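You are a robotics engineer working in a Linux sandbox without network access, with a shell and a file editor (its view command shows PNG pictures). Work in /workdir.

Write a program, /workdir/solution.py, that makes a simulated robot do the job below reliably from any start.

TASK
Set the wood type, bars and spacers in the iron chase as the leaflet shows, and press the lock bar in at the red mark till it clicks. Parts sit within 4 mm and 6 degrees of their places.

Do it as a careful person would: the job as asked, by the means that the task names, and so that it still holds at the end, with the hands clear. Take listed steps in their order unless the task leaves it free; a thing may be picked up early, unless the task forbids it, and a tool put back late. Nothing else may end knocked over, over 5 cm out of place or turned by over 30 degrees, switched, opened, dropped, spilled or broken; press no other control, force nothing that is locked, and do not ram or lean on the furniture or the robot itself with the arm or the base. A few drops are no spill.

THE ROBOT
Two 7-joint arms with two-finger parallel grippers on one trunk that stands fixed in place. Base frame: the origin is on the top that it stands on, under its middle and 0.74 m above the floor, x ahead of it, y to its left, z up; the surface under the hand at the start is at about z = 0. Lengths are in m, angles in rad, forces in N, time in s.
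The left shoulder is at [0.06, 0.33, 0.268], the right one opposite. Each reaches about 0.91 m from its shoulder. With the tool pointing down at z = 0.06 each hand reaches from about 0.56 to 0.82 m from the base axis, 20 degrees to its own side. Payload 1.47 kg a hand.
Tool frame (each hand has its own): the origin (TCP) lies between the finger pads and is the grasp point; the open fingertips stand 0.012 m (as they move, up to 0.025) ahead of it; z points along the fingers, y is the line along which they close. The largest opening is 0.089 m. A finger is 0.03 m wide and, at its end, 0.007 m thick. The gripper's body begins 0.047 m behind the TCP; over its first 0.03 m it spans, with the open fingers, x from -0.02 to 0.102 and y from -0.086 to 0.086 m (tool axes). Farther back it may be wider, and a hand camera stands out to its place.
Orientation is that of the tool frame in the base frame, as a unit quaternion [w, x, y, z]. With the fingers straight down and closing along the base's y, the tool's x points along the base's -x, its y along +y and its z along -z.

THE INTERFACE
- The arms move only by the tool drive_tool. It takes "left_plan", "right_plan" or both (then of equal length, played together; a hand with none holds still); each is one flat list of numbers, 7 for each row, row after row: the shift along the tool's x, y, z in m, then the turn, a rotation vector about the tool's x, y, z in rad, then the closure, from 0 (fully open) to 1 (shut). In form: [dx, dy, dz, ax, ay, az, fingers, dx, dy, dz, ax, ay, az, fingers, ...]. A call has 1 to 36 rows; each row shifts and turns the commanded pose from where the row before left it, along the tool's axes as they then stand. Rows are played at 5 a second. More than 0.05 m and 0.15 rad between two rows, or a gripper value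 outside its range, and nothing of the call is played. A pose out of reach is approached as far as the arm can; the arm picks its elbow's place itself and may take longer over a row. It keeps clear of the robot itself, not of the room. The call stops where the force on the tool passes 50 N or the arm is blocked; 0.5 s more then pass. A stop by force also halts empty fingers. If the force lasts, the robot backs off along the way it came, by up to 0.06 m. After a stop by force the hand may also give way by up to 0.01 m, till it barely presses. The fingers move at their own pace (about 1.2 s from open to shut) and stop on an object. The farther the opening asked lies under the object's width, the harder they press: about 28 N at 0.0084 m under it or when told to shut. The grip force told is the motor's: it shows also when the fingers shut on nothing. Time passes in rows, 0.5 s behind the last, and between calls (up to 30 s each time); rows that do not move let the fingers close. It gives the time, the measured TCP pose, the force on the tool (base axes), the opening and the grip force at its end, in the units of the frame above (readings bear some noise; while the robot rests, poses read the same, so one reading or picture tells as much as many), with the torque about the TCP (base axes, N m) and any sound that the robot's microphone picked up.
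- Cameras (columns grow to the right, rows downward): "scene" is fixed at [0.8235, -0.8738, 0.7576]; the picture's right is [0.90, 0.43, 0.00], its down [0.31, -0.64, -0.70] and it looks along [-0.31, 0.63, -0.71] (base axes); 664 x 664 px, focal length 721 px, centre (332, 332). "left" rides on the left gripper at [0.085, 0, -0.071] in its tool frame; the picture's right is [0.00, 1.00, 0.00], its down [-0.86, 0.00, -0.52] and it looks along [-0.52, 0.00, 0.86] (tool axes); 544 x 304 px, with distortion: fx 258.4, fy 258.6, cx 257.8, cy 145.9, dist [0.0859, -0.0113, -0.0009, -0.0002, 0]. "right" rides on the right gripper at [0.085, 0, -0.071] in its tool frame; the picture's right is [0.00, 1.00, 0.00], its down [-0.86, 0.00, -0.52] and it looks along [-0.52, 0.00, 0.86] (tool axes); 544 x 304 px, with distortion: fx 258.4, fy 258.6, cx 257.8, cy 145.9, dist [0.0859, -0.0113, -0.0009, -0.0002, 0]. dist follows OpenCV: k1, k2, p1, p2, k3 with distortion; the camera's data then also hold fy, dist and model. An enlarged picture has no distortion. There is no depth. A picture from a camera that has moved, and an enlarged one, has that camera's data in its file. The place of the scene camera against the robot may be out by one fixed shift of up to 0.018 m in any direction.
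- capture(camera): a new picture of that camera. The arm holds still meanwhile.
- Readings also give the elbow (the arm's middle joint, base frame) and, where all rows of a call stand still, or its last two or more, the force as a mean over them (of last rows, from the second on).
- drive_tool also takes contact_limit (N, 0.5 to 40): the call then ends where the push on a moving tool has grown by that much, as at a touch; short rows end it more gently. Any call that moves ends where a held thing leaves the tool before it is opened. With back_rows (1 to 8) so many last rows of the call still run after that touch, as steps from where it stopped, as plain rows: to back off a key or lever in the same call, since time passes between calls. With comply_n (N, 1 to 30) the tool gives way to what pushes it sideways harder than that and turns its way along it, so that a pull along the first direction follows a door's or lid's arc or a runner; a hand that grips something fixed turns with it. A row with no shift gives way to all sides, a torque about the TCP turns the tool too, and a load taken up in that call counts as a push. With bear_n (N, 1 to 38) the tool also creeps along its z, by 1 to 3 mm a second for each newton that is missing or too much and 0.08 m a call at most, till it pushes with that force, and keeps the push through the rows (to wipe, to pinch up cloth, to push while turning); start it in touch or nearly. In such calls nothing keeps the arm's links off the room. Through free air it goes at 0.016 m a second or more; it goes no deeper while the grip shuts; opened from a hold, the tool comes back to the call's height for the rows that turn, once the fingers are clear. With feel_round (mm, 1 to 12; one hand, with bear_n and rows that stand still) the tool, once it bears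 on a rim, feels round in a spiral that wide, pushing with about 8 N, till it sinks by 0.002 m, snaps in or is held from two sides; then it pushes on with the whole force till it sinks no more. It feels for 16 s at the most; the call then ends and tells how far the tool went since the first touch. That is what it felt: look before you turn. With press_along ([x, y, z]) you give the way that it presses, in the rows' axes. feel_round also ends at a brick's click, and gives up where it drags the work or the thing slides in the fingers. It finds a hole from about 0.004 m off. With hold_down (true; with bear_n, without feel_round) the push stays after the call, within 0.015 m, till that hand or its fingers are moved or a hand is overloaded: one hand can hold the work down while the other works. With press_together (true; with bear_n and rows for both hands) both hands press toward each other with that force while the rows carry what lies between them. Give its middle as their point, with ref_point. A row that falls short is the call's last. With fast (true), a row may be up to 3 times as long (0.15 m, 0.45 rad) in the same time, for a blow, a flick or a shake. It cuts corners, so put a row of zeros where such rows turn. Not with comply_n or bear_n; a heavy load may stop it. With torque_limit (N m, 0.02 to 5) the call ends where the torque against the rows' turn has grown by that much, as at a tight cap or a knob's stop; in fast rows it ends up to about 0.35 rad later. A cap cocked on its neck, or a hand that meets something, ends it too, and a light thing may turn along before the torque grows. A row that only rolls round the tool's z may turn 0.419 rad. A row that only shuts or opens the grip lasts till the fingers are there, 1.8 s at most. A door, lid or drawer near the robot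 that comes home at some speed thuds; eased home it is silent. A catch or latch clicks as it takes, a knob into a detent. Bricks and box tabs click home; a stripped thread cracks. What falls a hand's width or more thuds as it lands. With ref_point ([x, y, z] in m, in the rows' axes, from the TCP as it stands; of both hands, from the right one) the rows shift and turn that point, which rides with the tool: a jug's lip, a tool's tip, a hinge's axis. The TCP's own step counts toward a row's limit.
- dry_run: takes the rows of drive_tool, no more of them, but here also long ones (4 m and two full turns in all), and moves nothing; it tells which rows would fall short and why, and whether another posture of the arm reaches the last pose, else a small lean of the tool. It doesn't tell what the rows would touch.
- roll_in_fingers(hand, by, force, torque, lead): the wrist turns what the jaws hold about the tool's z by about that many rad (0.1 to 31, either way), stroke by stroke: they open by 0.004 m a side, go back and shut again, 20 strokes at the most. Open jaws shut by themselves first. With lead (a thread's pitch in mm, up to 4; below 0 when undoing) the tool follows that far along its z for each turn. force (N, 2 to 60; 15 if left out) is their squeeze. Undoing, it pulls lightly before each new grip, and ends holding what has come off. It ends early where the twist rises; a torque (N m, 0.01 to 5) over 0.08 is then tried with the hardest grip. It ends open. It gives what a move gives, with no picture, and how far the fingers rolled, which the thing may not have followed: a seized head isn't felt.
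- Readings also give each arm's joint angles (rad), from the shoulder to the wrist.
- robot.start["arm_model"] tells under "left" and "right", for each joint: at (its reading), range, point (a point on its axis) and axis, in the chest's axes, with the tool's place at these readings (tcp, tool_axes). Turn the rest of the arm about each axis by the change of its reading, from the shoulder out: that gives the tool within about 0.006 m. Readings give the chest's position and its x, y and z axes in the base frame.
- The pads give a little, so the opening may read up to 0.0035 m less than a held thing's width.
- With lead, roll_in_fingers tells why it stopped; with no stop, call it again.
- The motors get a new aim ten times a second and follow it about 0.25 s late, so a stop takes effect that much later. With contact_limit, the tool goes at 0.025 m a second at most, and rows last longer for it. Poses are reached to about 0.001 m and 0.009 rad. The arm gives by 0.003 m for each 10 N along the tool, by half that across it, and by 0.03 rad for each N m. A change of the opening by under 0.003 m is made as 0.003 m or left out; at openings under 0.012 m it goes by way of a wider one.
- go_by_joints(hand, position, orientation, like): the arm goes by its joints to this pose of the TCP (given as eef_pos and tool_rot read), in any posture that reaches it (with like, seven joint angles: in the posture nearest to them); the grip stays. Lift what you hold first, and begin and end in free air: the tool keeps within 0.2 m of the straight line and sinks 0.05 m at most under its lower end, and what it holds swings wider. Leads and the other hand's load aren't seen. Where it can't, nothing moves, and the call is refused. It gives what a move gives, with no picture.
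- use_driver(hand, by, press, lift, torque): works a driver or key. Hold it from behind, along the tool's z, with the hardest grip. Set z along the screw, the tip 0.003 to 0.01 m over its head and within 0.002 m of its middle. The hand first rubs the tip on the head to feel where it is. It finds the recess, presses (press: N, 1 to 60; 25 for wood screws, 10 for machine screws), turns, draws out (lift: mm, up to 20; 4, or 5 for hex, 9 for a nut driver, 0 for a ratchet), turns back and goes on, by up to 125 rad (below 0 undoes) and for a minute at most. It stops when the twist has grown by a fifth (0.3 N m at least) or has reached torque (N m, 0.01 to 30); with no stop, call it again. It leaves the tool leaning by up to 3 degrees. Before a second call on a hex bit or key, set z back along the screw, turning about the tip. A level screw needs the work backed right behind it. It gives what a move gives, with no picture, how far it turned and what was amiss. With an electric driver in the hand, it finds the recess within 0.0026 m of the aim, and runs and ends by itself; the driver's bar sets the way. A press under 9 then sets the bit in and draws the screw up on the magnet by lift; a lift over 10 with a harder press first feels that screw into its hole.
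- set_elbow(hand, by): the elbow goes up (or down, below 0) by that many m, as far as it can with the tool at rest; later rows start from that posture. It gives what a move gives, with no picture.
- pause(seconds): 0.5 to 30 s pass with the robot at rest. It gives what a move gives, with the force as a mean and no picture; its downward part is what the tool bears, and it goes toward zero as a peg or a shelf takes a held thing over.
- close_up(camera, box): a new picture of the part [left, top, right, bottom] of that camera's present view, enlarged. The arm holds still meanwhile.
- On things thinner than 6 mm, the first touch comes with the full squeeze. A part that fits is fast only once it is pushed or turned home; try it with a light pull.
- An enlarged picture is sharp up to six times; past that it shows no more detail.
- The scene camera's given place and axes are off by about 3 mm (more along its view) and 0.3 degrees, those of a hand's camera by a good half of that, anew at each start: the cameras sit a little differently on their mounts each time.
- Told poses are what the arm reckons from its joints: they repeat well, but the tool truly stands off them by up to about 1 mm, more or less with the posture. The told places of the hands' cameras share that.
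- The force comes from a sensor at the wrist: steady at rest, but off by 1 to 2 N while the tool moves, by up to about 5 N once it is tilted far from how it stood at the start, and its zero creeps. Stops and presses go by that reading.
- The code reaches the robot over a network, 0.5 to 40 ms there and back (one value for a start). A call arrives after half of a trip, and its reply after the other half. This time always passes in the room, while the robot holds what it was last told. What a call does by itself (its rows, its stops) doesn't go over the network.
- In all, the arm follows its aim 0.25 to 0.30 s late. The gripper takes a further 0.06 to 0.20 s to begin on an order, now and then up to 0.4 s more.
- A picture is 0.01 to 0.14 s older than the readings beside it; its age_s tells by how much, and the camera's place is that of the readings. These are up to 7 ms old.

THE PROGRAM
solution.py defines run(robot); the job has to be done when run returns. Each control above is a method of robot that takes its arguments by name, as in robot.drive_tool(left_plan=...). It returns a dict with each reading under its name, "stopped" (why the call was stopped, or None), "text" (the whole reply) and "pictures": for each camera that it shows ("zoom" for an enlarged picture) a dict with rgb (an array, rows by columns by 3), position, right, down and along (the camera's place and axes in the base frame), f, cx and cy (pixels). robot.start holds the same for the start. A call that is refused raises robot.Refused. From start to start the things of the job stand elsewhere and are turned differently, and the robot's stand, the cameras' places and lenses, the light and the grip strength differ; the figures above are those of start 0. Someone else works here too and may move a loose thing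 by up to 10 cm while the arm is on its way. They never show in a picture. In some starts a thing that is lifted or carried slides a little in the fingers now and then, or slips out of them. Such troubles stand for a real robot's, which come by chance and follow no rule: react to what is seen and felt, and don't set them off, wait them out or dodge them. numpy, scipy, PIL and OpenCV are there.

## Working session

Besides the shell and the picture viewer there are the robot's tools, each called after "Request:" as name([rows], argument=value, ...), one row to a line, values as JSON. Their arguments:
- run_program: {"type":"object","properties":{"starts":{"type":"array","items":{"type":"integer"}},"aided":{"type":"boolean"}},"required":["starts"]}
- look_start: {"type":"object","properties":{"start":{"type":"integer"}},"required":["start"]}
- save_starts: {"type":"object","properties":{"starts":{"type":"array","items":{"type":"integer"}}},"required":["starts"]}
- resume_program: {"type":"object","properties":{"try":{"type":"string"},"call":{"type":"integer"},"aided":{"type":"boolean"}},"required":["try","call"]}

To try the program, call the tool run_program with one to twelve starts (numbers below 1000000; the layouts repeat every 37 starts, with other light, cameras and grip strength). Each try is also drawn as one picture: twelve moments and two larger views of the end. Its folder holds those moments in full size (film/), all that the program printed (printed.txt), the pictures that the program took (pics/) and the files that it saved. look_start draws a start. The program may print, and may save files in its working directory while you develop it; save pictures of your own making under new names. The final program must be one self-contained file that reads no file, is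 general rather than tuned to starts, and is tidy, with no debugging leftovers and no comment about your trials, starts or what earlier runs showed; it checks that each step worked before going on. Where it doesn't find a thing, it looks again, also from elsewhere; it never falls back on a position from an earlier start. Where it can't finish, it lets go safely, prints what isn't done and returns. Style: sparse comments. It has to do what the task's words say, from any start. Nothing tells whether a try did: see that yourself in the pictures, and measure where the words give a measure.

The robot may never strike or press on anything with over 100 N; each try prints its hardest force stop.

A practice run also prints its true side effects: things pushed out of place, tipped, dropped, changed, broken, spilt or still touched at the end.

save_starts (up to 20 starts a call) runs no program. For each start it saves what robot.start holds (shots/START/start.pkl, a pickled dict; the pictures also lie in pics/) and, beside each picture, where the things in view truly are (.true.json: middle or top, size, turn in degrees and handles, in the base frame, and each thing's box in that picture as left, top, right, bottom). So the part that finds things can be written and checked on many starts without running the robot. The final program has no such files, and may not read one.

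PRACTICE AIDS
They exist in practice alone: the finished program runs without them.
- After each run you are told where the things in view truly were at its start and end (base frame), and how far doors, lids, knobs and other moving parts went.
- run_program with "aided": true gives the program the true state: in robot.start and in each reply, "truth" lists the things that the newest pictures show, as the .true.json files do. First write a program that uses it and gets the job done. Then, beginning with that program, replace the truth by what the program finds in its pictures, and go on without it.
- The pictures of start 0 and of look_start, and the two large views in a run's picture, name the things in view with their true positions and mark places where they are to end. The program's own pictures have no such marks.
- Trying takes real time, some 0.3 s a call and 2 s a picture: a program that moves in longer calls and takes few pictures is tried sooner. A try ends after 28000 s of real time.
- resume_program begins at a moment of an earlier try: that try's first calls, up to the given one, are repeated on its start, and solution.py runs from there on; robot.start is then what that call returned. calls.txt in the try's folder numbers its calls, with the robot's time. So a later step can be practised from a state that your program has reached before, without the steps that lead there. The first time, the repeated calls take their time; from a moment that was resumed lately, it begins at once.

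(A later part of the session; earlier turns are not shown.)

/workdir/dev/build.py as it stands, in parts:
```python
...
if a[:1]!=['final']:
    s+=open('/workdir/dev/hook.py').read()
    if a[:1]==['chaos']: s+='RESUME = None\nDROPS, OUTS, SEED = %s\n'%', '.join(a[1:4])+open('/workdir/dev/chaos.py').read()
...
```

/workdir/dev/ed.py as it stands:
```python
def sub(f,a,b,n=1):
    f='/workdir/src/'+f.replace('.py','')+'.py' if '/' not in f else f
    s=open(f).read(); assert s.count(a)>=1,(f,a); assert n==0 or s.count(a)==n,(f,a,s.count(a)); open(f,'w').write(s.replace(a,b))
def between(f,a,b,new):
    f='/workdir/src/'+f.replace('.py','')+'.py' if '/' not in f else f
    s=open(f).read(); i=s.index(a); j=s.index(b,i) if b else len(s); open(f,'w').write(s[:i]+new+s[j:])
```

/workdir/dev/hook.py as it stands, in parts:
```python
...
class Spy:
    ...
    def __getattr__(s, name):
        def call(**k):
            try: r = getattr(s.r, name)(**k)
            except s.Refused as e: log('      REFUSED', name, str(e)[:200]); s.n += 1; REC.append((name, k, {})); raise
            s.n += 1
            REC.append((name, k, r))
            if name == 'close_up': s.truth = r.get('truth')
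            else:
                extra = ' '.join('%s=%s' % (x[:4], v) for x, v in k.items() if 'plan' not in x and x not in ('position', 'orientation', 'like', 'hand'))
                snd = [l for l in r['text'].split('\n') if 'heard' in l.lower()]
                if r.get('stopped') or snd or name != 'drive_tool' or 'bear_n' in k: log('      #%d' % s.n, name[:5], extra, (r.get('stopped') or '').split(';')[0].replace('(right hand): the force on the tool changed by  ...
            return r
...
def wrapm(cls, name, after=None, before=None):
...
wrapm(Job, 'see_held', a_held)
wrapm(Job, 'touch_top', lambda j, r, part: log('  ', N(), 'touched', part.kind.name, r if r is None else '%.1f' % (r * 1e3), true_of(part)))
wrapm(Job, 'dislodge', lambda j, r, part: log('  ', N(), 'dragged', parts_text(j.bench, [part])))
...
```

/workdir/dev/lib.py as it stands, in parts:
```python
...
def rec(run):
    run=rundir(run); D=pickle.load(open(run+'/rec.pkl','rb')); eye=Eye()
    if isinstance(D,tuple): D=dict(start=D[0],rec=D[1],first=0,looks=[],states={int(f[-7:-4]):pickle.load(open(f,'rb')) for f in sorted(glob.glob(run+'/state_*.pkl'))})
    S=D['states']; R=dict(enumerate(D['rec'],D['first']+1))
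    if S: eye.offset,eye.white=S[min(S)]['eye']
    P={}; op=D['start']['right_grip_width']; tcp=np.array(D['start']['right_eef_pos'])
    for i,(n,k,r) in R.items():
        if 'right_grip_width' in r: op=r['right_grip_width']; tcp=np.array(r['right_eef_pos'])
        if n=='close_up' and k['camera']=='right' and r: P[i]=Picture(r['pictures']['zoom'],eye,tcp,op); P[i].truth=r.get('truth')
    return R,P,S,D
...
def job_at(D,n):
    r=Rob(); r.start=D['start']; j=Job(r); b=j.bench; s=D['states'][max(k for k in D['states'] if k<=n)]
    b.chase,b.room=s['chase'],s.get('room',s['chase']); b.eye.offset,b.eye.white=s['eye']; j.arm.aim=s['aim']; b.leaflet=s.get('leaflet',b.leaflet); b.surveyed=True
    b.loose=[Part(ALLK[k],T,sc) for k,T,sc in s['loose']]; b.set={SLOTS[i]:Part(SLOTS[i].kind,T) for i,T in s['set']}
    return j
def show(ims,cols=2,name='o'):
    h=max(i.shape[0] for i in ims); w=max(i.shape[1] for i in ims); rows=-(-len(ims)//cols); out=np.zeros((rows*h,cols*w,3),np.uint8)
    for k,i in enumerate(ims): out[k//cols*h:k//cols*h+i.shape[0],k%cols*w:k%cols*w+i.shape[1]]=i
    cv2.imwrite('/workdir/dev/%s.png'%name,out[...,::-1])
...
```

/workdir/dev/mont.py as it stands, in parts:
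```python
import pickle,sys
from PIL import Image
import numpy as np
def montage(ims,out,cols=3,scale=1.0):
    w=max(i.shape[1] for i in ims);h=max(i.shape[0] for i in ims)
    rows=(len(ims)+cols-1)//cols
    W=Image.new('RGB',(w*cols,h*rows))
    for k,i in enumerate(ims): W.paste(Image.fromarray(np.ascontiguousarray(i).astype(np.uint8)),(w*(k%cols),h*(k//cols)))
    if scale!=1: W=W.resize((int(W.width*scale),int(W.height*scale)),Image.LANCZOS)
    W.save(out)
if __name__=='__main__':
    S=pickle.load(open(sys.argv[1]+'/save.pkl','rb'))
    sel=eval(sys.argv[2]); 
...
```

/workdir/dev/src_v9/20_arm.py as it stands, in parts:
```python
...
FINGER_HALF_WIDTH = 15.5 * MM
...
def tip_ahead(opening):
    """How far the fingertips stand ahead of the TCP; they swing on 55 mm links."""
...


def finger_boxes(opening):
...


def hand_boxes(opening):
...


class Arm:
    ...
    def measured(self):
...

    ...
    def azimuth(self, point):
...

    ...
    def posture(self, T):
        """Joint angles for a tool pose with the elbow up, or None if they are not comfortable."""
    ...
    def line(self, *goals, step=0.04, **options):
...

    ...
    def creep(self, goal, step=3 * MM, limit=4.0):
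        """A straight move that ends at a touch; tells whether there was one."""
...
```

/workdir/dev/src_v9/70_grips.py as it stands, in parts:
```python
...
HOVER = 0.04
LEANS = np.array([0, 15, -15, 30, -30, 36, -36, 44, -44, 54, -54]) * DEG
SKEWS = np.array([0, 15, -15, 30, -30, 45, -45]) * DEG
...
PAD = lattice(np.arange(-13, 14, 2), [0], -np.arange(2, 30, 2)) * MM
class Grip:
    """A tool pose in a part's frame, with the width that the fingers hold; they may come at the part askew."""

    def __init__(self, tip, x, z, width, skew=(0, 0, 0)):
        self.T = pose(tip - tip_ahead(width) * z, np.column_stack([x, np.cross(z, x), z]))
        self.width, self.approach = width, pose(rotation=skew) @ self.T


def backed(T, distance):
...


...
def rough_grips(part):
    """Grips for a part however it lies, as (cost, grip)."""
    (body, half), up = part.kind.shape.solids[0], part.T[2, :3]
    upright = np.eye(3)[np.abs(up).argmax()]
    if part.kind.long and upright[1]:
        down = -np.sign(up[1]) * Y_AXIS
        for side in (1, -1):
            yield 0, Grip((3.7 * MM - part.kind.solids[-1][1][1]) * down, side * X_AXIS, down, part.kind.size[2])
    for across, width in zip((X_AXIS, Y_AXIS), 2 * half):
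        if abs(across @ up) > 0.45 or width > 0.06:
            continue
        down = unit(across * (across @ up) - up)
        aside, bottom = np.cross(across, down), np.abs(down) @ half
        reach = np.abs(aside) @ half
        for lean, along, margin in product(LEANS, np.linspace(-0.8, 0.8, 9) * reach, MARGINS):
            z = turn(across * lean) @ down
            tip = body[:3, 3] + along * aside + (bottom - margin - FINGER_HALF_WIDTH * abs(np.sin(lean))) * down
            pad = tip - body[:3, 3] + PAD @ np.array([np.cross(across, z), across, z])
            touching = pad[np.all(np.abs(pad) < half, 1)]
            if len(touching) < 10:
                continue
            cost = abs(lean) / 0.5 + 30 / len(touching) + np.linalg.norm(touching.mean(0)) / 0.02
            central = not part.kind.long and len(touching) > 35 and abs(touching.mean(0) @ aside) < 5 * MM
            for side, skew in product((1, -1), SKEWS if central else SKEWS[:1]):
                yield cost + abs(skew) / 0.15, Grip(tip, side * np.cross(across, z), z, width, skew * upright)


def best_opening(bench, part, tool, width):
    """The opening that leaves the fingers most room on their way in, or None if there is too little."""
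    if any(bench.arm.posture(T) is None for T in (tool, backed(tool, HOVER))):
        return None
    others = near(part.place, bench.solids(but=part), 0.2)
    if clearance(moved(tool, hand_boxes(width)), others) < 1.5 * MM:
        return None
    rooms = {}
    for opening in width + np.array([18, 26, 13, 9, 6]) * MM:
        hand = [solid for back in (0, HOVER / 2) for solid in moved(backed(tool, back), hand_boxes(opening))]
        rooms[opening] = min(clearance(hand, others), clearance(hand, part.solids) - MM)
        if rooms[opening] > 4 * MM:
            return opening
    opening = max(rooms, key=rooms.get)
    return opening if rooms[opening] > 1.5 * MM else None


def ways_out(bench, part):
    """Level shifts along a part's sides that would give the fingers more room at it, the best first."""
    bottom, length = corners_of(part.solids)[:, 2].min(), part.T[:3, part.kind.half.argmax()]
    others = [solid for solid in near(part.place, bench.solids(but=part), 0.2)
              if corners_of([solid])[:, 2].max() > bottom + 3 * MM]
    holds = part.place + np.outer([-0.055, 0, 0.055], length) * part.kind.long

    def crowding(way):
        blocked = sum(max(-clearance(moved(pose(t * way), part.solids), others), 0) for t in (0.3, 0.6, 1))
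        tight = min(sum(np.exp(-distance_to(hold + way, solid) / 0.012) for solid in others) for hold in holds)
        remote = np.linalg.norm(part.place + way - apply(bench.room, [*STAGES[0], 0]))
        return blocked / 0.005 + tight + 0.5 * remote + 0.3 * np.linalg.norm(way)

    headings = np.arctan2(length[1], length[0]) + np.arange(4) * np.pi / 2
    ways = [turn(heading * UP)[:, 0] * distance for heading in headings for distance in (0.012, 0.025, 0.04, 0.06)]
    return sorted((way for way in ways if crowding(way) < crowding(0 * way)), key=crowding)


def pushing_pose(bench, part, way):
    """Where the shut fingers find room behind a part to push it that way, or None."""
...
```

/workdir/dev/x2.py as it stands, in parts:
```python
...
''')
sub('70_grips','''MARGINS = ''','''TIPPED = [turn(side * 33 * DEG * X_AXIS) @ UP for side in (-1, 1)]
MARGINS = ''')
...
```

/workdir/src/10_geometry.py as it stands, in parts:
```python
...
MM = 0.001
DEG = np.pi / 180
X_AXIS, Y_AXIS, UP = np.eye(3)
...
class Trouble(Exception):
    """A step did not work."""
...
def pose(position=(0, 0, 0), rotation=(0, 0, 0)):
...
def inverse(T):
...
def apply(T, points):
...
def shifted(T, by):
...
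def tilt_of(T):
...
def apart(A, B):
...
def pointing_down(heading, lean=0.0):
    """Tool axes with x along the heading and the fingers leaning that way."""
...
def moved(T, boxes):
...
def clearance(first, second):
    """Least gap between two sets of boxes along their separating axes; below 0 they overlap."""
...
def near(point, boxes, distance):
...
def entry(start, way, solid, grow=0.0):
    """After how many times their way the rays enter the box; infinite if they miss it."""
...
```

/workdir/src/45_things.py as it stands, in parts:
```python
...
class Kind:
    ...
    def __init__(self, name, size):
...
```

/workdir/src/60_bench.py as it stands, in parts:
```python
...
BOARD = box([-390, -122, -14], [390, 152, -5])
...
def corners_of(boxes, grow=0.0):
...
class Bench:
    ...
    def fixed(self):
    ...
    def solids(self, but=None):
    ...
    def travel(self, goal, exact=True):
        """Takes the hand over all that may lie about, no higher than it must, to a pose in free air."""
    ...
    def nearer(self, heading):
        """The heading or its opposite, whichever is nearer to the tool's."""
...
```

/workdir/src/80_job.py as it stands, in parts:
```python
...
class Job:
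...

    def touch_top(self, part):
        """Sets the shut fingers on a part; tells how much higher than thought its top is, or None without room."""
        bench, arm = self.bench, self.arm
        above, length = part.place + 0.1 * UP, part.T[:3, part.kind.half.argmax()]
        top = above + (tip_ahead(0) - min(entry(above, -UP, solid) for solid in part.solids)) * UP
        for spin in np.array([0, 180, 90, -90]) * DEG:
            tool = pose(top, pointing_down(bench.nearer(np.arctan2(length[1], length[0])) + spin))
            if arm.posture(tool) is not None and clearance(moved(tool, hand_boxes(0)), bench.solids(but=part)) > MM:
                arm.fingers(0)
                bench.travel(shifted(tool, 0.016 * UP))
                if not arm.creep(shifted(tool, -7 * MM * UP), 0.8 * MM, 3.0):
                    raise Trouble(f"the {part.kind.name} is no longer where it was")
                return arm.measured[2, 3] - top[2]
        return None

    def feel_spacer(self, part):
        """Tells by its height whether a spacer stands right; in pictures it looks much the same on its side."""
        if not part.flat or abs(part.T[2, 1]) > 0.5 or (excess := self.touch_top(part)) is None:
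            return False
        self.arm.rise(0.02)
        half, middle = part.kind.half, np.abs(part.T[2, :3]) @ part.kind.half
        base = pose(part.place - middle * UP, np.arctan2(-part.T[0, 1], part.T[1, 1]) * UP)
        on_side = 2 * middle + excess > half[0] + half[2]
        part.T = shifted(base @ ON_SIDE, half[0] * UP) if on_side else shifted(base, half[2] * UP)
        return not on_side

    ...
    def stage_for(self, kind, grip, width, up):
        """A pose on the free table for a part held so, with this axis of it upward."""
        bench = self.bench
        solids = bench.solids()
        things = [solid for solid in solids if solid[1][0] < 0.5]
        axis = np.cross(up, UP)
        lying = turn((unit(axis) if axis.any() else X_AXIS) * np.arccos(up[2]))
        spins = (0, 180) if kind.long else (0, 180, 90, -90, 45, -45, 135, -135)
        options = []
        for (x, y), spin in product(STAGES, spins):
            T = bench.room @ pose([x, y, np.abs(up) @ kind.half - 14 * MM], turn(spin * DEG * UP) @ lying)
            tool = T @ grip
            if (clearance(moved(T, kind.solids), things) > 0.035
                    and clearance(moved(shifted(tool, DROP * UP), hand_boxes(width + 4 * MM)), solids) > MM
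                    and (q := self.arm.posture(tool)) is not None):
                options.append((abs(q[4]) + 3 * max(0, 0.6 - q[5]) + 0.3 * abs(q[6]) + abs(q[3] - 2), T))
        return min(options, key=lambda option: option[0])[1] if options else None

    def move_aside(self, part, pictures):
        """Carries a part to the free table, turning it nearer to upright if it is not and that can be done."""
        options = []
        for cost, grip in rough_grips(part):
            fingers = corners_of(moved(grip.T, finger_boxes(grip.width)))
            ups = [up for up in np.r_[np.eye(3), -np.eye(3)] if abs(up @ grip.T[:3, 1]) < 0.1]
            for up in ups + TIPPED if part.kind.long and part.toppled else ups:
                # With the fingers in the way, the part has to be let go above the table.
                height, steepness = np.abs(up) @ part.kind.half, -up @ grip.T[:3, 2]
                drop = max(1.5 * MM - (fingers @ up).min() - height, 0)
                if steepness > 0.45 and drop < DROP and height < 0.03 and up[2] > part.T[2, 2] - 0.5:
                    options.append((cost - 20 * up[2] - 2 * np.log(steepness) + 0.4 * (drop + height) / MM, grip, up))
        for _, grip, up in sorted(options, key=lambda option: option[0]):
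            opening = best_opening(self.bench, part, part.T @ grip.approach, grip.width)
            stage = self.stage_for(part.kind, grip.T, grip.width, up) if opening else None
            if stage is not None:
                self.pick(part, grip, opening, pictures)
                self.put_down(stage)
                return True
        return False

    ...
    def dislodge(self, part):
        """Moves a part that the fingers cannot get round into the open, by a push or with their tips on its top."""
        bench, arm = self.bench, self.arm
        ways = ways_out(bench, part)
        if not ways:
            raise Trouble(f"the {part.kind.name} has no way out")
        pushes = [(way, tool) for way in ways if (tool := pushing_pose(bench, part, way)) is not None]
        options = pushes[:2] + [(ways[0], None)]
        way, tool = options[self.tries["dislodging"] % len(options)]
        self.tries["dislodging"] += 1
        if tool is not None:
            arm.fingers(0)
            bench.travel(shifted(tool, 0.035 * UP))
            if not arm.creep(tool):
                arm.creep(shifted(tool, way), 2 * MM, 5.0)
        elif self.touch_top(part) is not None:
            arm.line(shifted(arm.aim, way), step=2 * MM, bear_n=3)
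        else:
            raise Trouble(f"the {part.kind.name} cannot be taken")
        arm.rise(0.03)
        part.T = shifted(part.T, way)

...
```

```bash
cd /workdir/dev; cat > p2.py <<'E'
from lib import *
R,P,S,D=rec('040_start36')
for n in sorted(S)[-3:]:
  j=job_at(D,n); b=j.bench
  O=[p for p in b.loose if p.kind.name=='O'][0]; part=O
  print(n,O.place*1e3, tilt_of(O.T)/DEG, 'gap to fixed', [round(clearance(O.solids,[s])*1e3,1) for s in b.fixed[:4]])
  for cost,g in rough_grips(O):
    tool=O.T@g.approach
    if not all(b.arm.posture(T) is not None for T in (tool,backed(tool,HOVER))): continue
    others=near(O.place,b.solids(but=O),.2)
    cl=[round(clearance(moved(tool,hand_boxes(g.width)),[s])*1e3,1) for s in b.fixed[:4]]
    if min(cl)<1.5 and not (g.width>.04 and min(cl)>-4): continue
    fingers = corners_of(moved(g.T, finger_boxes(g.width)))
    up=UP; height, steep = np.abs(up) @ part.kind.half, -up @ g.T[:3, 2]; drop = max(1.5 * MM - (fingers @ up).min() - height, 0)
    rooms=[]
    for opening in g.width + np.array([18, 13, 9, 6]) * MM:
        hand = [solid for back in (0, HOVER / 2) for solid in moved(backed(tool, back), hand_boxes(opening))]
        rooms.append((round(clearance(hand, others)*1e3,1), round(clearance(hand, part.solids)*1e3-1,1)))
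    if n==max(S): print('%.1f w%.0f lean %.0f'%(cost,g.width*1e3,180-tilt_of(tool)/DEG),np.array(cl),'steep %.2f drop %.1f'%(steep,drop*1e3),best_opening(b,O,tool,g.width), np.array(rooms).ravel(), j.stage_for(O.kind,g.T,g.width,up) is not None)
E
OMP_NUM_THREADS=1 python3 p2.py | cut -c1-170 | head -50
```

```text
565 [ 877.79 -516.13   18.64] 15.436677053670369 gap to fixed [np.float64(0.7), np.float64(-0.5), np.float64(101.6), np.float64(14.8)]
578 [ 877.23 -516.21   19.38] 17.39562177970198 gap to fixed [np.float64(0.6), np.float64(0.5), np.float64(102.1), np.float64(15.0)]
590 [ 877.6  -516.2    18.25] 15.453282816133473 gap to fixed [np.float64(0.3), np.float64(-0.9), np.float64(101.8), np.float64(14.8)]
7.2 w27 lean 34 [ 8.5  4.8 91.7  1.5] steep 0.70 drop 0.0 None [ -7.   -4.   -4.5  -6.5  -2.5  -8.5  -1.  -10. ] False
7.2 w27 lean 34 [ 8.5  4.8 59.5  1.5] steep 0.70 drop 0.0 None [ -7.   -4.   -4.5  -6.5  -2.5  -8.5  -1.  -10. ] True
7.5 w27 lean 40 [ 8.5  4.8 69.8  1.8] steep 0.63 drop 0.0 None [ -7.1  -4.   -4.6  -6.5  -2.6  -8.5  -1.2 -10. ] True
5.5 w27 lean 45 [ 2.9  3.1 84.4  4.5] steep 0.51 drop 1.8 None [-4.5 -1.5 -2.  -4.   0.  -6.   1.5 -7.5] True
5.7 w27 lean 45 [ 5.9  5.2 84.3  4.6] steep 0.51 drop 0.0 None [-4.4 -1.5 -1.9 -4.   0.1 -6.   1.6 -7.5] True
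7.4 w27 lean 47 [ 4.9  2.5 80.2  1.7] steep 0.51 drop 0.0 None [ -7.2  -4.   -4.7  -6.5  -2.8  -8.5  -1.3 -10. ] True
6.1 w27 lean 45 [ 9.9  7.9 84.3  4.8] steep 0.51 drop 0.0 None [-4.2 -1.5 -1.7 -4.   0.3 -6.   1.8 -7.5] True
7.8 w27 lean 47 [ 8.8  6.3 80.1  2.1] steep 0.51 drop 0.0 None [ -6.9  -4.   -4.4  -6.5  -2.4  -8.5  -0.9 -10. ] True
5.7 w27 lean 45 [ 5.9  1.7 89.   4.4] steep 0.51 drop 0.1 None [-4.6 -1.5 -2.1 -4.  -0.1 -6.   1.4 -7.5] True
6.0 w27 lean 45 [ 9.8  5.  89.   4.6] steep 0.51 drop 0.0 None [-4.4 -1.5 -1.9 -4.   0.1 -6.   1.6 -7.5] True
7.8 w27 lean 47 [ 8.6  4.9 84.3  1.6] steep 0.51 drop 0.0 None [ -7.3  -4.   -4.8  -6.5  -2.8  -8.5  -1.4 -10. ] True
6.0 w27 lean 55 [ 3.   5.5 96.2  4.6] steep 0.35 drop 0.0 None [-4.4 -1.5 -1.9 -4.   0.1 -6.   1.6 -7.5] True
6.1 w27 lean 55 [ 6.   7.9 96.1  4.7] steep 0.35 drop 0.0 None [-4.3 -1.5 -1.8 -4.   0.2 -6.   1.7 -7.5] True
6.6 w27 lean 55 [10.  11.4 96.1  4.9] steep 0.35 drop 0.0 None [-4.1 -1.5 -1.6 -4.   0.4 -6.   1.9 -7.5] True
5.8 w27 lean 55 [  3.    3.1 100.8   4.4] steep 0.35 drop 1.2 None [-4.6 -1.5 -2.1 -4.  -0.1 -6.   1.4 -7.5] True
6.0 w27 lean 55 [  6.    5.6 100.8   4.5] steep 0.35 drop 0.0 None [-4.5 -1.5 -2.  -4.   0.  -6.   1.5 -7.5] True
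6.3 w27 lean 55 [  9.9   8.9 100.8   4.7] steep 0.35 drop 0.0 None [-4.3 -1.5 -1.8 -4.   0.2 -6.   1.7 -7.5] True
```

```bash
cd /workdir/dev; sed -n 108,177p ../src/20_arm.py; python3 - <<'E'
from ed import *
between('80_job','''    def touch_top(self, part):''','''    def feel_spacer''','''    def touch_top(self, part, leaning=False):
        """Sets the shut fingers on a part; tells how much higher than thought its top is, or None without room."""
        bench, arm = self.bench, self.arm
        above, length = part.place + 0.1 * UP, part.T[:3, part.kind.half.argmax()]
        top = above - min(entry(above, -UP, solid) for solid in part.solids) * UP
        ways = [(bench.nearer(np.arctan2(length[1], length[0])) + spin * DEG, 0) for spin in (0, 180, 90, -90)]
        if leaning:
            ways += [(arm.azimuth(top) + spin * DEG, lean * DEG) for lean in (20, 30, 40, 50) for spin in (0, 20, -20)]
        for heading, lean in ways:
            R = pointing_down(heading, lean)
            tool = pose(top - R @ [-np.sign(lean) * FINGER_HALF_WIDTH, 0, tip_ahead(0)], R)
            if arm.posture(tool) is not None and clearance(moved(tool, hand_boxes(0)), bench.solids(but=part)) > MM:
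                arm.fingers(0)
                bench.travel(shifted(tool, 0.016 * UP))
                if not arm.creep(shifted(tool, -7 * MM * UP), 0.8 * MM, 3.0):
                    raise Trouble(f"the {part.kind.name} is no longer where it was")
                return arm.measured[2, 3] - tool[2, 3]
        return None

''')
sub('80_job','''        elif self.touch_top(part) is not None:
            arm.line(shifted(arm.aim, way), step=2 * MM, bear_n=3)''','''        elif self.touch_top(part, leaning=True) is not None:
            arm.line(shifted(arm.aim, way), step=2 * MM, bear_n=3, press_along=(-arm.aim[2, :3]).tolist())''')
sub('70_grips','''    others = [solid for solid in near(part.place, bench.solids(but=part), 0.2)
''','''    if not part.flat:
        # What leans on the board's edge slides up on to it.
        bottom = max(bottom, corners_of(moved(bench.room, [BOARD]))[:, 2].max())
    others = [solid for solid in near(part.place, bench.solids(but=part), 0.2)
''')
sub('70_grips','''        return blocked / 0.005 + tight + 0.5 * remote + 0.3 * np.linalg.norm(way)''','''        stretch = max(np.linalg.norm((part.place + way - bench.arm.shoulder)[:2]) - 0.75, 0)
        return blocked / 0.005 + tight + stretch / 0.05 + 0.5 * remote + 0.3 * np.linalg.norm(way)''')
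sub('/workdir/dev/hook.py',"wrapm(Job, 'touch_top', lambda j, r, part:","wrapm(Job, 'touch_top', lambda j, r, part, leaning=0:")
E
cat > p3.py <<'E'
from lib import *
R,P,S,D=rec('040_start36'); print(sorted(S))
for n in sorted(S)[-2:]:
  j=job_at(D,n); b=j.bench
  O=[p for p in b.loose if p.kind.name=='O'][0]
  print([ (b.room[:3,:3].T@w*1e3).round()[:2].tolist() for w in ways_out(b,O)], [pushing_pose(b,O,w) is not None for w in ways_out(b,O)])
E
OMP_NUM_THREADS=1 python3 p3.py
```

```text
    def play(self, poses, **options):
        """Drives through the poses; tells whether a call was stopped."""
        closure = float(np.clip(1 - self.asked / OPEN, 0, 1))
        while poses:
            poses = self.way(self.aim, poses[0], 0.045) + poses[1:]
            chunk, poses, plan = poses[:36], poses[36:], []
            for before, after in zip([self.aim] + chunk, chunk):
                row = inverse(before) @ after
                plan += [*row[:3, 3], *turn_of(row), closure]
            self.reply = self.robot.drive_tool(**{f"{self.side}_plan": [float(x) for x in plan]}, **options)
            stopped = bool(self.reply["stopped"])
            self.clicks += bool(re.search(r"heard:.*(snap|click)", self.reply["text"]))
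            self.settle(chunk[-1], stopped)
            if stopped:
                return True
        return False

    def settle(self, told, stopped):
        # The arm scatters round its aim, so single readings correct the aim only in part.
        now = self.measured
        distance, angle = apart(told, now)
        shift = 1.0 if stopped or distance > 1.5 * MM else 0.3
        twist = 1.0 if angle > 0.011 else 0.3
        self.aim = pose(told[:3, 3] + shift * (now[:3, 3] - told[:3, 3]),
                        told[:3, :3] @ turn(twist * turn_of(inverse(told) @ now)))

    def line(self, *goals, step=0.04, **options):
        poses = [self.aim]
        for goal in goals:
            poses += self.way(poses[-1], goal, step)
        return self.play(poses[1:], **options)

    def rise(self, height):
        self.line(shifted(self.aim, height * UP), step=0.01)

    def creep(self, goal, step=3 * MM, limit=4.0):
        """A straight move that ends at a touch; tells whether there was one."""
        start = self.aim[:3, 3]
        way = unit(goal[:3, 3] - start)
        touched = self.line(goal, step=step, contact_limit=limit)
        # A touch bends the arm aside, but its aim stays on the line.
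        self.aim = pose(start + way * (way @ (self.measured[:3, 3] - start)), self.aim[:3, :3]) if touched else goal
        return touched

    def arrive(self, goal):
        """Makes up for what a move in free air fell short."""
        for _ in range(3):
            distance, angle = apart(self.measured, goal)
            if distance < 1.5 * MM and angle < 0.7 * DEG:
                return
            self.line(goal, goal, step=0.01)
        if distance > 4 * MM or angle > 2 * DEG:
            raise Trouble("the arm does not reach its aim")

    def fingers(self, opening):
        self.asked = float(np.clip(opening, 0, OPEN))
        self.play([self.aim])

    def straighten(self):
        """Brings the elbow back up when it has drifted; the hand must be well clear of everything."""
        goal, q = self.aim, self.posture(self.aim)
        if q is None or np.abs(q - self.read("joint angles")).max() < 0.8:
            return
        try:
            self.reply = self.robot.go_by_joints(
                hand=self.side, position=goal[:3, 3].tolist(), like=q.tolist(),
                orientation=np.roll(Rotation.from_matrix(goal[:3, :3]).as_quat(), 1).tolist())
        except self.robot.Refused:
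            return
        self.settle(goal, bool(self.reply["stopped"]))
[43, 62, 72, 94, 104, 118, 135, 145, 162, 172, 189, 199, 216, 226, 248, 258, 277, 287, 299, 311, 323, 335, 347, 359, 371, 384, 396, 408, 420, 432, 444, 456, 468, 481, 493, 505, 517, 529, 541, 553, 565, 578, 590]
[[14.0, -58.0], [9.0, -39.0], [6.0, -24.0], [-12.0, -3.0], [3.0, -12.0]] [False, False, False, False, False]
[[14.0, -58.0], [10.0, -39.0], [6.0, -24.0], [-12.0, -3.0], [3.0, -12.0]] [False, False, False, False, False]
```

```bash
cd /workdir; python3 dev/build.py 040_start36 287
```

```text
2115 lines
```

Request:
resume_program(try="040_start36", call=287, aided=true)

```text
start 36: the program ran to its end; ended at 1213 s after 313 calls; force stops 0; side effects: none; picture: runs/041_start36/film.png
truly, at the start (base frame, m): furniture bar middle [0.331, -0.249, 0.018], turned -45.0 degrees; blank spacer middle [0.692, -0.395, 0.018], turned 144.0 degrees; poster letter o middle [0.877, -0.516, 0.018], turned 148.0 degrees; poster letter p middle [0.41, -0.249, 0.021], turned -59.0 degrees; poster letter e middle [0.384, -0.078, 0.021], turned -48.0 degrees; poster letter n middle [0.756, -0.609, 0.021], turned 124.0 degrees; blank spacer middle [0.725, -0.523, 0.018], turned -167.0 degrees; furniture bar middle [0.656, -0.574, 0.018], turned -45.0 degrees; poster letter s middle [0.483, -0.196, 0.021], turned -47.0 degrees; poster letter t middle [0.655, -0.477, 0.021], turned -45.0 degrees; poster letter u middle [0.435, -0.148, 0.021], turned -41.0 degrees; poster letter d middle [0.757, -0.47, 0.021], turned -42.0 degrees; poster letter i middle [0.321, -0.065, 0.021], turned 103.0 degrees; poster letter o middle [0.368, -0.214, 0.021], turned -37.0 degrees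; furniture bar middle [0.295, -0.285, 0.018], turned -45.0 degrees; lock bar middle [0.597, -0.605, 0.02], turned -65.0 degrees
truly, at the end (base frame, m): furniture bar middle [0.528, -0.378, 0.023], turned 135.0 degrees; blank spacer middle [0.504, -0.311, 0.023], turned -45.0 degrees; poster letter o middle [0.883, -0.487, 0.013], turned -37.0 degrees; poster letter p middle [0.557, -0.363, 0.026], turned -45.0 degrees; poster letter e middle [0.539, -0.346, 0.026], turned -45.0 degrees; poster letter n middle [0.521, -0.328, 0.026], turned -45.0 degrees; blank spacer middle [0.593, -0.399, 0.023], turned -45.0 degrees; furniture bar middle [0.571, -0.334, 0.023], turned -45.0 degrees; poster letter s middle [0.483, -0.196, 0.021], turned -47.0 degrees; poster letter t middle [0.655, -0.477, 0.021], turned -45.0 degrees; poster letter u middle [0.435, -0.148, 0.021], turned -41.0 degrees; poster letter d middle [0.757, -0.47, 0.021], turned -42.0 degrees; poster letter i middle [0.321, -0.065, 0.021], turned 103.0 degrees; poster letter o middle [0.576, -0.382, 0.026], turned -45.0 degrees; furniture bar middle [0.295, -0.285, 0.018], turned -45.0 degrees; lock bar middle [0.597, -0.605, 0.02], turned -65.0 degrees
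Setback: the O has no way out.
Setback: the O has no way out.
Setback: the O has no way out.
Setback: the O has no way out.
Setback: the O has no way out.
Setback: the O has no way out.
Setback: the O has no way out.
Setback: the O has no way out.
Setback: the O has no way out.
Setback: the O has no way out.
Setback: the O has no way out.
Setback: the O has no way out.
Setback: the O has no way out.
Setback: the O has no way out.
Setback: the O has no way out.
Setback: the O has no way out.
Setback: the O has no way out.
Setback: the O has no way out.
Setback: the O has no way out.
Setback: the O has no way out.
Setback: the O has no way out.
Setback: the O has no way out.
Stopped: a step failed again and again.
Not done: the O (part 9) is not in its place; the I (part 10) is not in its place; the D (part 11) is not in its place; the U (part 12) is not in its place; the T (part 13) is not in its place; the S (part 14) is not in its place; the bar (part 15) is not in its place; the lock (part 16) is not in its place; the lock bar has not clicked.
```

```bash
cd /workdir; head -32 runs/041_start36/log.txt | cut -c1-170; ls runs/041_start36/film | head -20
```

```text
#287 survey 8 lock(210,-100,6 t0 0.79) T(159,31,6 t0 0.73) O(345,162,3 t17 0.89) I(-367,86,7 t0 0.79) bar(-230,-88,3 t0 0.89) S(-160,109,7 t0 0.81) D(228,109,7 t0 0.76) U
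#295 t=535 SLOT 8 O(345,161,5 t17 0.87) loose 8 TRUE-EST [-0.2 -0.1 -1.1] yaw 0 tilt 17
      #298 drive cont=3.0 row 25 touch  [0.4, 0.1, 0.9]
   #298 touched O 0.0 TRUE-EST [-0.2 -0.1 -1.1] yaw 0 tilt 17
      #299 drive bear=3 pres=[-0.642830106503217, -0.00023147899262093602, 0.7660087470718193]   [-0.2, 0.1, -0.4]
   #300 dragged O(359,103,5 t17 0.87)
   #308 hunt O 7.2s O(343,176,-1 t90 0.68) TRUE-EST [-0.2 -0.7 -0.8] yaw -6 tilt 90
#316 t=590 SLOT 8 O(343,176,-1 t90 0.85) loose 8 TRUE-EST [-0.1 -0.4 -0.8] yaw -7 tilt 90
   #316 dislodge TROUBLE the O has no way out
   #320 hunt O 2.3s O(342,176,-1 t90 0.57) TRUE-EST [ 0.1 -0.5 -0.8] yaw 39 tilt 90
#320 round [371.4  89.2   0.1] 8 lock(210,-100,6 t0 0.79) T(159,31,6 t0 0.73) I(-367,86,7 t0 0.79) bar(-230,-88,3 t0 0.89) S(-160,109,7 t0 0.81) U(-228,109,7 t0 0.82) D(2
#320 recovered
#328 t=620 SLOT 8 O(342,176,-1 t90 0.84) loose 8 TRUE-EST [ 0.1 -0.3 -0.8] yaw -20 tilt 90
   #328 dislodge TROUBLE the O has no way out
   #332 hunt O 2.3s O(343,176,-1 t90 0.71) TRUE-EST [-0.9 -0.5 -0.8] yaw 34 tilt 90
#332 round [260.6 133.9   0.1] 8 lock(210,-100,6 t0 0.79) I(-367,86,7 t0 0.79) bar(-230,-88,3 t0 0.89) S(-160,109,7 t0 0.81) U(-228,109,7 t0 0.82) D(228,108,7 t0 0.69) T(
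#332 recovered
#340 t=651 SLOT 8 O(342,176,-1 t90 0.84) loose 8 TRUE-EST [ 0.  -0.4 -0.8] yaw 13 tilt 90
   #340 dislodge TROUBLE the O has no way out
   #344 hunt O 4.0s O(343,176,-1 t90 0.73) TRUE-EST [-0.4 -0.4 -0.8] yaw 13 tilt 90
#344 round [262.1 135.    0.1] 8 lock(210,-100,6 t0 0.79) I(-367,86,7 t0 0.79) bar(-230,-88,3 t0 0.89) S(-160,109,7 t0 0.81) U(-228,109,7 t0 0.82) T(160,31,7 t0 0.77) D(2
#344 recovered
#352 t=684 SLOT 8 O(342,176,-1 t90 0.87) loose 8 TRUE-EST [ 0.1 -0.1 -0.8] yaw 14 tilt 90
      #355 drive cont=3.0 row 26 touch  [-0.3, 0.0, 0.5]
   #355 touched O -0.2 TRUE-EST [ 0.1 -0.1 -0.8] yaw 14 tilt 90
      #356 drive bear=3 pres=[-0.6436500309374117, 0.00026684526672791453, 0.7653199111926152]   [-0.7, -0.8, 3.2]
   #357 dragged O(341,188,-1 t90 0.87)
#365 t=710 SLOT 8 O(340,188,-1 t90 0.82) loose 8 TRUE-EST [ 0.  -0.3 -0.8] yaw 72 tilt 90
      #368 drive cont=3.0 row 26 touch  [-0.4, 0.0, 0.9]
   #368 touched O -0.2 TRUE-EST [ 0.  -0.3 -0.8] yaw 72 tilt 90
      #369 drive bear=3 pres=[-0.6428180539637548, 0.0008055313961132333, 0.7660184727651295]   [0.3, -0.6, 2.6]
   #370 dragged O(328,186,-1 t90 0.82)
00_0s.png
01_47s.png
02_94s.png
03_124s.png
04_187s.png
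05_265s.png
06_367s.png
07_512s.png
08_725s.png
09_874s.png
10_1036s.png
11_1213s.png
```

```bash
cd /workdir/dev; cat mz.py; OMP_NUM_THREADS=1 python3 - <<'E'
from lib import *
R,P,S,D=rec('041_start36')
print([n for n in P if n<320])
for n in (296,297,298,299,300):
    nm,k,r=R[n]; C=S[287]['room']
    print(n,nm,{a:b for a,b in k.items() if 'plan' not in a}, apply(inverse(C),r['right_eef_pos'])*1e3, r['right_contact_force'], r['text'][:400].replace('\n',' | ') if n==299 else '')
ns=[n for n in P if n<320]
show([P[n].rgb for n in (ns[0],ns[2],ns[4],ns[5],ns[-3],ns[-1])],3,'o1')
E
```

```text
import sys,cv2,numpy as np
run=sys.argv[1]; ims=[]
for n in sys.argv[2:]:
    im=cv2.imread('/workdir/runs/%s/pics/%03d_zoom.png'%(run,int(n))); s=min(480/im.shape[1],330/im.shape[0]); im=cv2.resize(im,None,fx=s,fy=s,interpolation=cv2.INTER_AREA)
    o=np.zeros((330,480,3),np.uint8); o[:im.shape[0],:im.shape[1]]=im[:330,:480]; cv2.putText(o,n,(5,22),0,0.8,(0,255,255),2); ims.append(o)
while len(ims)%4: ims.append(ims[0]*0)
cv2.imwrite('o1.png',np.vstack([np.hstack(ims[i:i+4]) for i in range(0,len(ims),4)]))
[289, 291, 293, 295, 302, 304, 306, 308, 310, 312, 314, 316, 318]
296 drive_tool {} [262.15 149.51 118.58] [-0.2, -0.1, -0.3] 
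297 drive_tool {} [340.92 159.46  61.38] [-0.3, 0.1, -0.4] 
298 drive_tool {'contact_limit': 3.0} [341.63 159.46  45.28] [0.4, 0.1, 0.9] 
299 drive_tool {'bear_n': 3, 'press_along': [-0.642830106503217, -0.00023147899262093602, 0.7660087470718193]} [355.45 100.29  25.28] [-0.2, 0.1, -0.4] clock: 555.7 | left_eef_pos: [0.3307, 0.3596, 0.4198] | left_tool_rot: [0.0, 0.0, 1.0, 0.0] | left_contact_force: [0.2, 0.2, 0.1] | left_torque: [-0.03, 0.03, 0.0] | left_grip_width: 0.0888 | left_finger_force: 0.2 | left_joint angles: [0.478, -0.688, -0.333, 2.032, -0.213, 1.766, -2.965] | left_elbow: [-0.063, 0.413, 0.5259] | right_eef_pos: [0.8419, -0.5664, 0.0397] | right_tool_rot: [0.039, 0.934, -0.106, 0.34] | ri
300 drive_tool {} [355.17 100.    54.58] [-0.2, 0.5, -0.3] 
```

View /workdir/dev/o1.png

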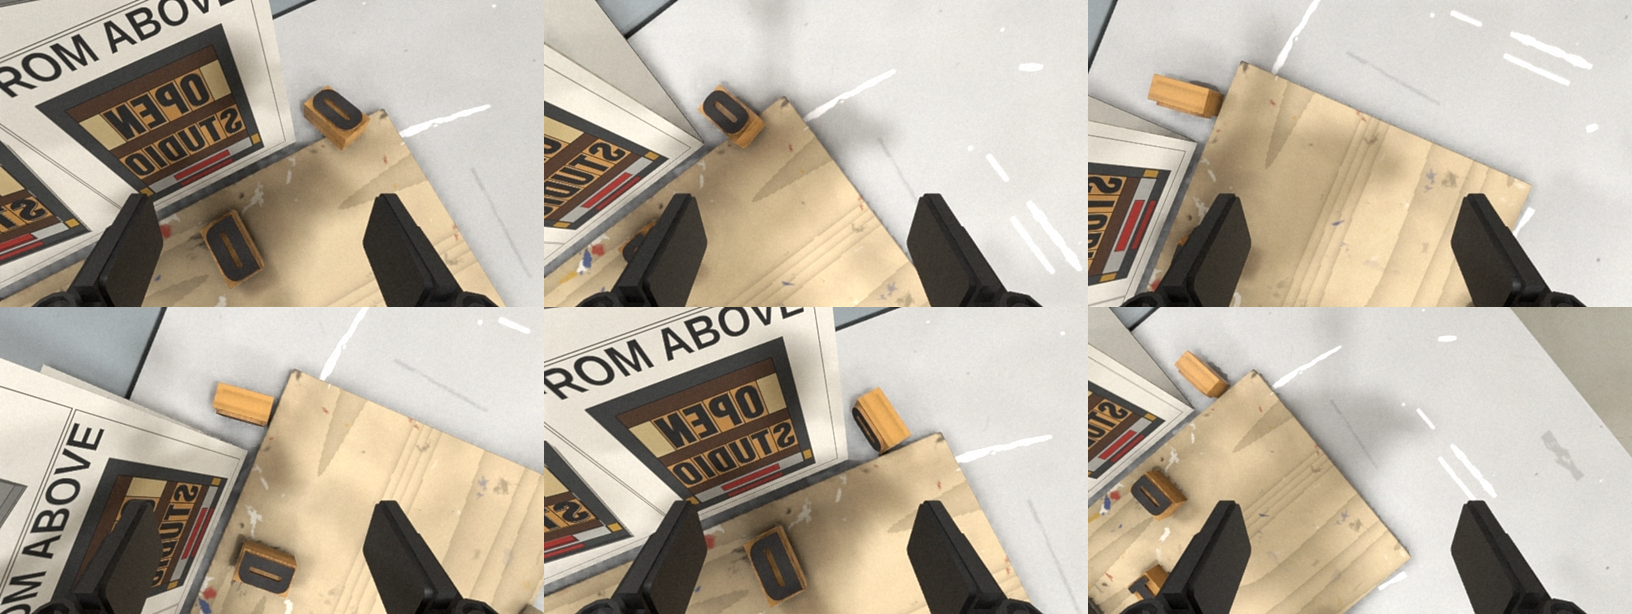

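```bash
cd /workdir/dev; python3 - <<'E'
from ed import *
sub('70_grips','''    if not part.flat:
        # What leans on the board's edge slides up on to it.
        bottom = max(bottom, corners_of(moved(bench.room, [BOARD]))[:, 2].max())
''','')
sub('70_grips','stretch / 0.05','stretch / 0.02')
sub('70_grips','''    def __init__(self, tip, x, z, width, skew=(0, 0, 0)):
        self.T = pose(tip - tip_ahead(width) * z, np.column_stack([x, np.cross(z, x), z]))
        self.width, self.approach = width, pose(rotation=skew) @ self.T
''','''    def __init__(self, tip, x, z, width, skew=(0, 0, 0), pivot=(0, 0, 0)):
        self.T = pose(tip - tip_ahead(width) * z, np.column_stack([x, np.cross(z, x), z]))
        self.width, self.approach = width, pose(pivot, skew) @ inverse(pose(pivot)) @ self.T
''')
between('70_grips','''            cost = abs(lean) / 0.5''','''

def best_opening''','''            pivot = touching.mean(0)
            cost = abs(lean) / 0.5 + 30 / len(touching) + np.linalg.norm(pivot) / 0.02
            # Shutting fingers turn a part square to them if they span enough of its side.
            span = np.ptp(touching @ np.cross(across, upright)) * (len(touching) > 35 and not part.kind.long)
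            off_middle = 2 * (abs(pivot @ aside) > 5 * MM)
            for side, skew in product((1, -1), SKEWS):
                if not skew or span > 16 * MM:
                    grip = Grip(tip, side * np.cross(across, z), z, width, skew * upright, pivot)
                    yield cost + abs(skew) / 0.15 + off_middle * bool(skew), grip
''')
E
cat > p2.py <<'E'
from lib import *
R,P,S,D=rec('040_start36')
for n in sorted(S)[-1:]:
  j=job_at(D,n); b=j.bench
  O=[p for p in b.loose if p.kind.name=='O'][0]; part=O
  for cost,g in sorted(rough_grips(O),key=lambda x:x[0]):
    tool=O.T@g.approach
    if not all(b.arm.posture(T) is not None for T in (tool,backed(tool,HOVER))): continue
    others=near(O.place,b.solids(but=O),.2)
    cl=[round(clearance(moved(tool,hand_boxes(g.width)),[s])*1e3,1) for s in b.fixed[:4]]
    if min(cl)<1.5: continue
    fingers = corners_of(moved(g.T, finger_boxes(g.width)))
    up=UP; height, steep = np.abs(up) @ part.kind.half, -up @ g.T[:3, 2]; drop = max(1.5 * MM - (fingers @ up).min() - height, 0)
    rooms=[]
    for opening in g.width + np.array([26,22,18, 13]) * MM:
        hand = [solid for back in (0, HOVER / 2) for solid in moved(backed(tool, back), hand_boxes(opening))]
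        rooms.append((round(clearance(hand, others)*1e3,1), round(clearance(hand, part.solids)*1e3-1,1)))
    if max(min(r) for r in rooms)<-1: continue
    pad=apply(g.T,PAD+[0,0,tip_ahead(g.width)]); t=pad[np.all(np.abs(pad-O.kind.shape.solids[0][0][:3,3])<O.kind.shape.solids[0][1],1)]
    print('%.1f w%.0f lean %.0f skew %.0f n%d y %.0f..%.0f'%(cost,g.width*1e3,180-tilt_of(tool)/DEG,apart(g.T,g.approach)[1]/DEG,len(t),t[:,1].min()*1e3,t[:,1].max()*1e3),'steep %.2f drop %.1f'%(steep,drop*1e3),best_opening(b,O,tool,g.width), np.array(rooms).ravel(), j.stage_for(O.kind,g.T,g.width,up) is not None)
E
time OMP_NUM_THREADS=1 python3 p2.py | cut -c1-170 | head -50
```

```text
8.2 w27 lean 45 skew 30 n56 y 2..22 steep 0.51 drop 0.0 None [-1.   2.4  0.8  0.4  2.7 -1.6  2.9 -4. ] True
8.5 w27 lean 55 skew 30 n57 y -0..22 steep 0.35 drop 0.0 None [-1.8  2.7 -0.7  0.7  0.9 -1.3  3.  -3.7] True
8.6 w27 lean 55 skew 30 n55 y 4..22 steep 0.35 drop 0.0 0.0528 [ 2.3  3.3  2.3  1.3  3.8 -0.7  3.8 -3.1] True
real	0m4.844s
user	0m4.739s
sys	0m0.088s
```

```bash
cd /workdir/dev; cat > p4.py <<'E'
import lib
from lib import *
R,P,S,D=rec('040_start36')
j=job_at(D,max(S)); b=j.bench
O=[p for p in b.loose if p.kind.name=='O'][0]; part=O
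lib.LEANS=np.array([36,44,49,54,59,64,70])*DEG; lib.LEANS=np.r_[lib.LEANS,-lib.LEANS]; lib.SKEWS=np.array([0,10,15,22,26,30,36,-10,-15,-22,-26,-30,-36])*DEG
best={}
for cost,g in rough_grips(O):
    tool=O.T@g.approach
    if g.width>.03 or tool[0,2]<0 or not all(b.arm.posture(T) is not None for T in (tool,backed(tool,HOVER))): continue
    others=near(O.place,b.solids(but=O),.2)
    rooms=[]
    for opening in g.width + np.array([26,22,18,15,13,9]) * MM:
        hand = [solid for back in (0, HOVER / 2) for solid in moved(backed(tool, back), hand_boxes(opening))]
        rooms.append((round(min(clearance(hand, others)*1e3, clearance(hand, part.solids)*1e3-1),1),round((opening-g.width)*1e3)))
    k=round(180-tilt_of(tool)/DEG),round(apart(g.T,g.approach)[1]/DEG)
    best[k]=max(best.get(k,(-99,)),(*max(rooms),round(cost,1),round(-g.T[2,2],2)))
for k in sorted(best): print(k,[float(x) for x in best[k]])
E
time OMP_NUM_THREADS=1 python3 p4.py | cut -c1-170 | head -50
```

```text
(37, 30) [-2.3, 26.0, 8.0, 0.63]
(38, 36) [-0.7, 26.0, 9.0, 0.63]
(45, 26) [-1.9, 26.0, 7.7, 0.51]
(45, 30) [0.4, 22.0, 8.2, 0.51]
(46, 36) [-1.0, 26.0, 8.8, 0.51]
(50, 26) [3.0, 26.0, 8.0, 0.43]
(50, 30) [0.9, 22.0, 8.4, 0.43]
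(51, 36) [-0.8, 26.0, 9.0, 0.43]
(55, 26) [3.7, 26.0, 8.1, 0.35]
(55, 30) [2.3, 26.0, 8.6, 0.35]
(56, 36) [-0.6, 26.0, 9.3, 0.35]
(60, 26) [5.1, 26.0, 8.6, 0.27]
(60, 30) [4.4, 26.0, 9.1, 0.27]
(61, 36) [2.2, 26.0, 9.8, 0.27]
(65, 26) [4.0, 26.0, 8.5, 0.19]
(65, 30) [3.3, 26.0, 8.9, 0.19]
(71, 26) [5.2, 26.0, 8.9, 0.08]
real	0m14.301s
user	0m14.203s
sys	0m0.101s
```

```bash
cd /workdir/dev; python3 - <<'E'
from ed import *
sub('70_grips','44, -44, 54, -54]','44, -44, 54, -54, 60, -60]')
sub('80_job','''            ups = [up for up in np.r_[np.eye(3), -np.eye(3)] if abs(up @ grip.T[:3, 1]) < 0.1]
''','''            ups = [up for up in (*np.eye(3), *-np.eye(3), part.T[2, :3]) if abs(up @ grip.T[:3, 1]) < 0.1]
''')
E
cat > p5.py <<'E'
from lib import *
R,P,S,D=rec('040_start36')
for n in sorted(S)[-24::2]:
  j=job_at(D,n); b=j.bench
  O=[p for p in b.loose if p.kind.name=='O'][0]; out=[]
  j.pick=lambda part,g,op,pics: out.append('lean %.0f skew %.0f open %.0f'%(180-tilt_of(part.T@g.approach)/DEG,apart(g.T,g.approach)[1]/DEG,op*1e3)); 
  j.put_down=lambda st: out.append('stage tilt %.0f at %s'%(tilt_of(st)/DEG,apply(inverse(b.room),st[:3,3])*1e3))
  t=time.time(); print(n,apply(inverse(b.room),O.place)*1e3,O.T[2,:3],j.move_aside(O,[]),out,'%.1fs'%(time.time()-t))
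E
OMP_NUM_THREADS=1 python3 p5.py
```

```text
311 [344.74 161.17   5.66] [0.05 0.29 0.96] True ['lean 45 skew 30 open 53', 'stage tilt 0 at [ -50.  -185.    -2.5]'] 4.6s
335 [344.66 161.1    4.87] [0.05 0.3  0.95] True ['lean 55 skew 30 open 53', 'stage tilt 17 at [ -50.   -245.      4.31]'] 6.5s
359 [344.81 161.2    4.46] [0.05 0.29 0.95] True ['lean 55 skew 30 open 53', 'stage tilt 17 at [ -50.   -245.      4.25]'] 6.4s
384 [344.9  161.01   5.7 ] [0.05 0.29 0.96] True ['lean 45 skew 30 open 53', 'stage tilt 0 at [ -50.  -185.    -2.5]'] 4.8s
408 [344.81 161.15   4.84] [0.05 0.3  0.95] True ['lean 55 skew 30 open 53', 'stage tilt 18 at [ -50.   -245.      4.32]'] 6.3s
432 [344.81 161.07   4.87] [0.05 0.29 0.96] True ['lean 55 skew 30 open 53', 'stage tilt 17 at [ -50.   -245.      4.22]'] 6.4s
456 [344.96 161.31   4.52] [0.05 0.29 0.96] True ['lean 55 skew 30 open 53', 'stage tilt 17 at [ -50.   -245.      4.26]'] 6.2s
481 [344.84 161.28   5.21] [0.05 0.29 0.96] True ['lean 45 skew 30 open 53', 'stage tilt 0 at [ -50.  -185.    -2.5]'] 4.8s
505 [344.95 161.11   5.18] [0.05 0.29 0.96] True ['lean 45 skew 30 open 53', 'stage tilt 0 at [ -50.  -185.    -2.5]'] 4.8s
529 [344.86 161.06   4.36] [0.05 0.3  0.95] True ['lean 55 skew 30 open 53', 'stage tilt 17 at [ -50.   -245.      4.29]'] 6.3s
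553 [344.75 160.85   5.7 ] [0.05 0.29 0.95] True ['lean 45 skew 30 open 53', 'stage tilt 0 at [ -50.  -185.    -2.5]'] 4.8s
578 [344.91 160.75   4.96] [0.05 0.29 0.95] True ['lean 55 skew 30 open 53', 'stage tilt 17 at [ -50.   -245.      4.32]'] 6.5s
```

```bash
cd /workdir/dev; python3 - <<'E'
from ed import *
sub('80_job','''        options = []
        for cost, grip in rough_grips(part):
''','''        options, ways_up = [], [*np.eye(3), *-np.eye(3)] + [part.T[2, :3]] * (not part.flat)
        for cost, grip in rough_grips(part):
''')
sub('80_job','(*np.eye(3), *-np.eye(3), part.T[2, :3]) if','ways_up if')
E
cd ..; python3 dev/build.py 040_start36 287
```

```text
2117 lines
```

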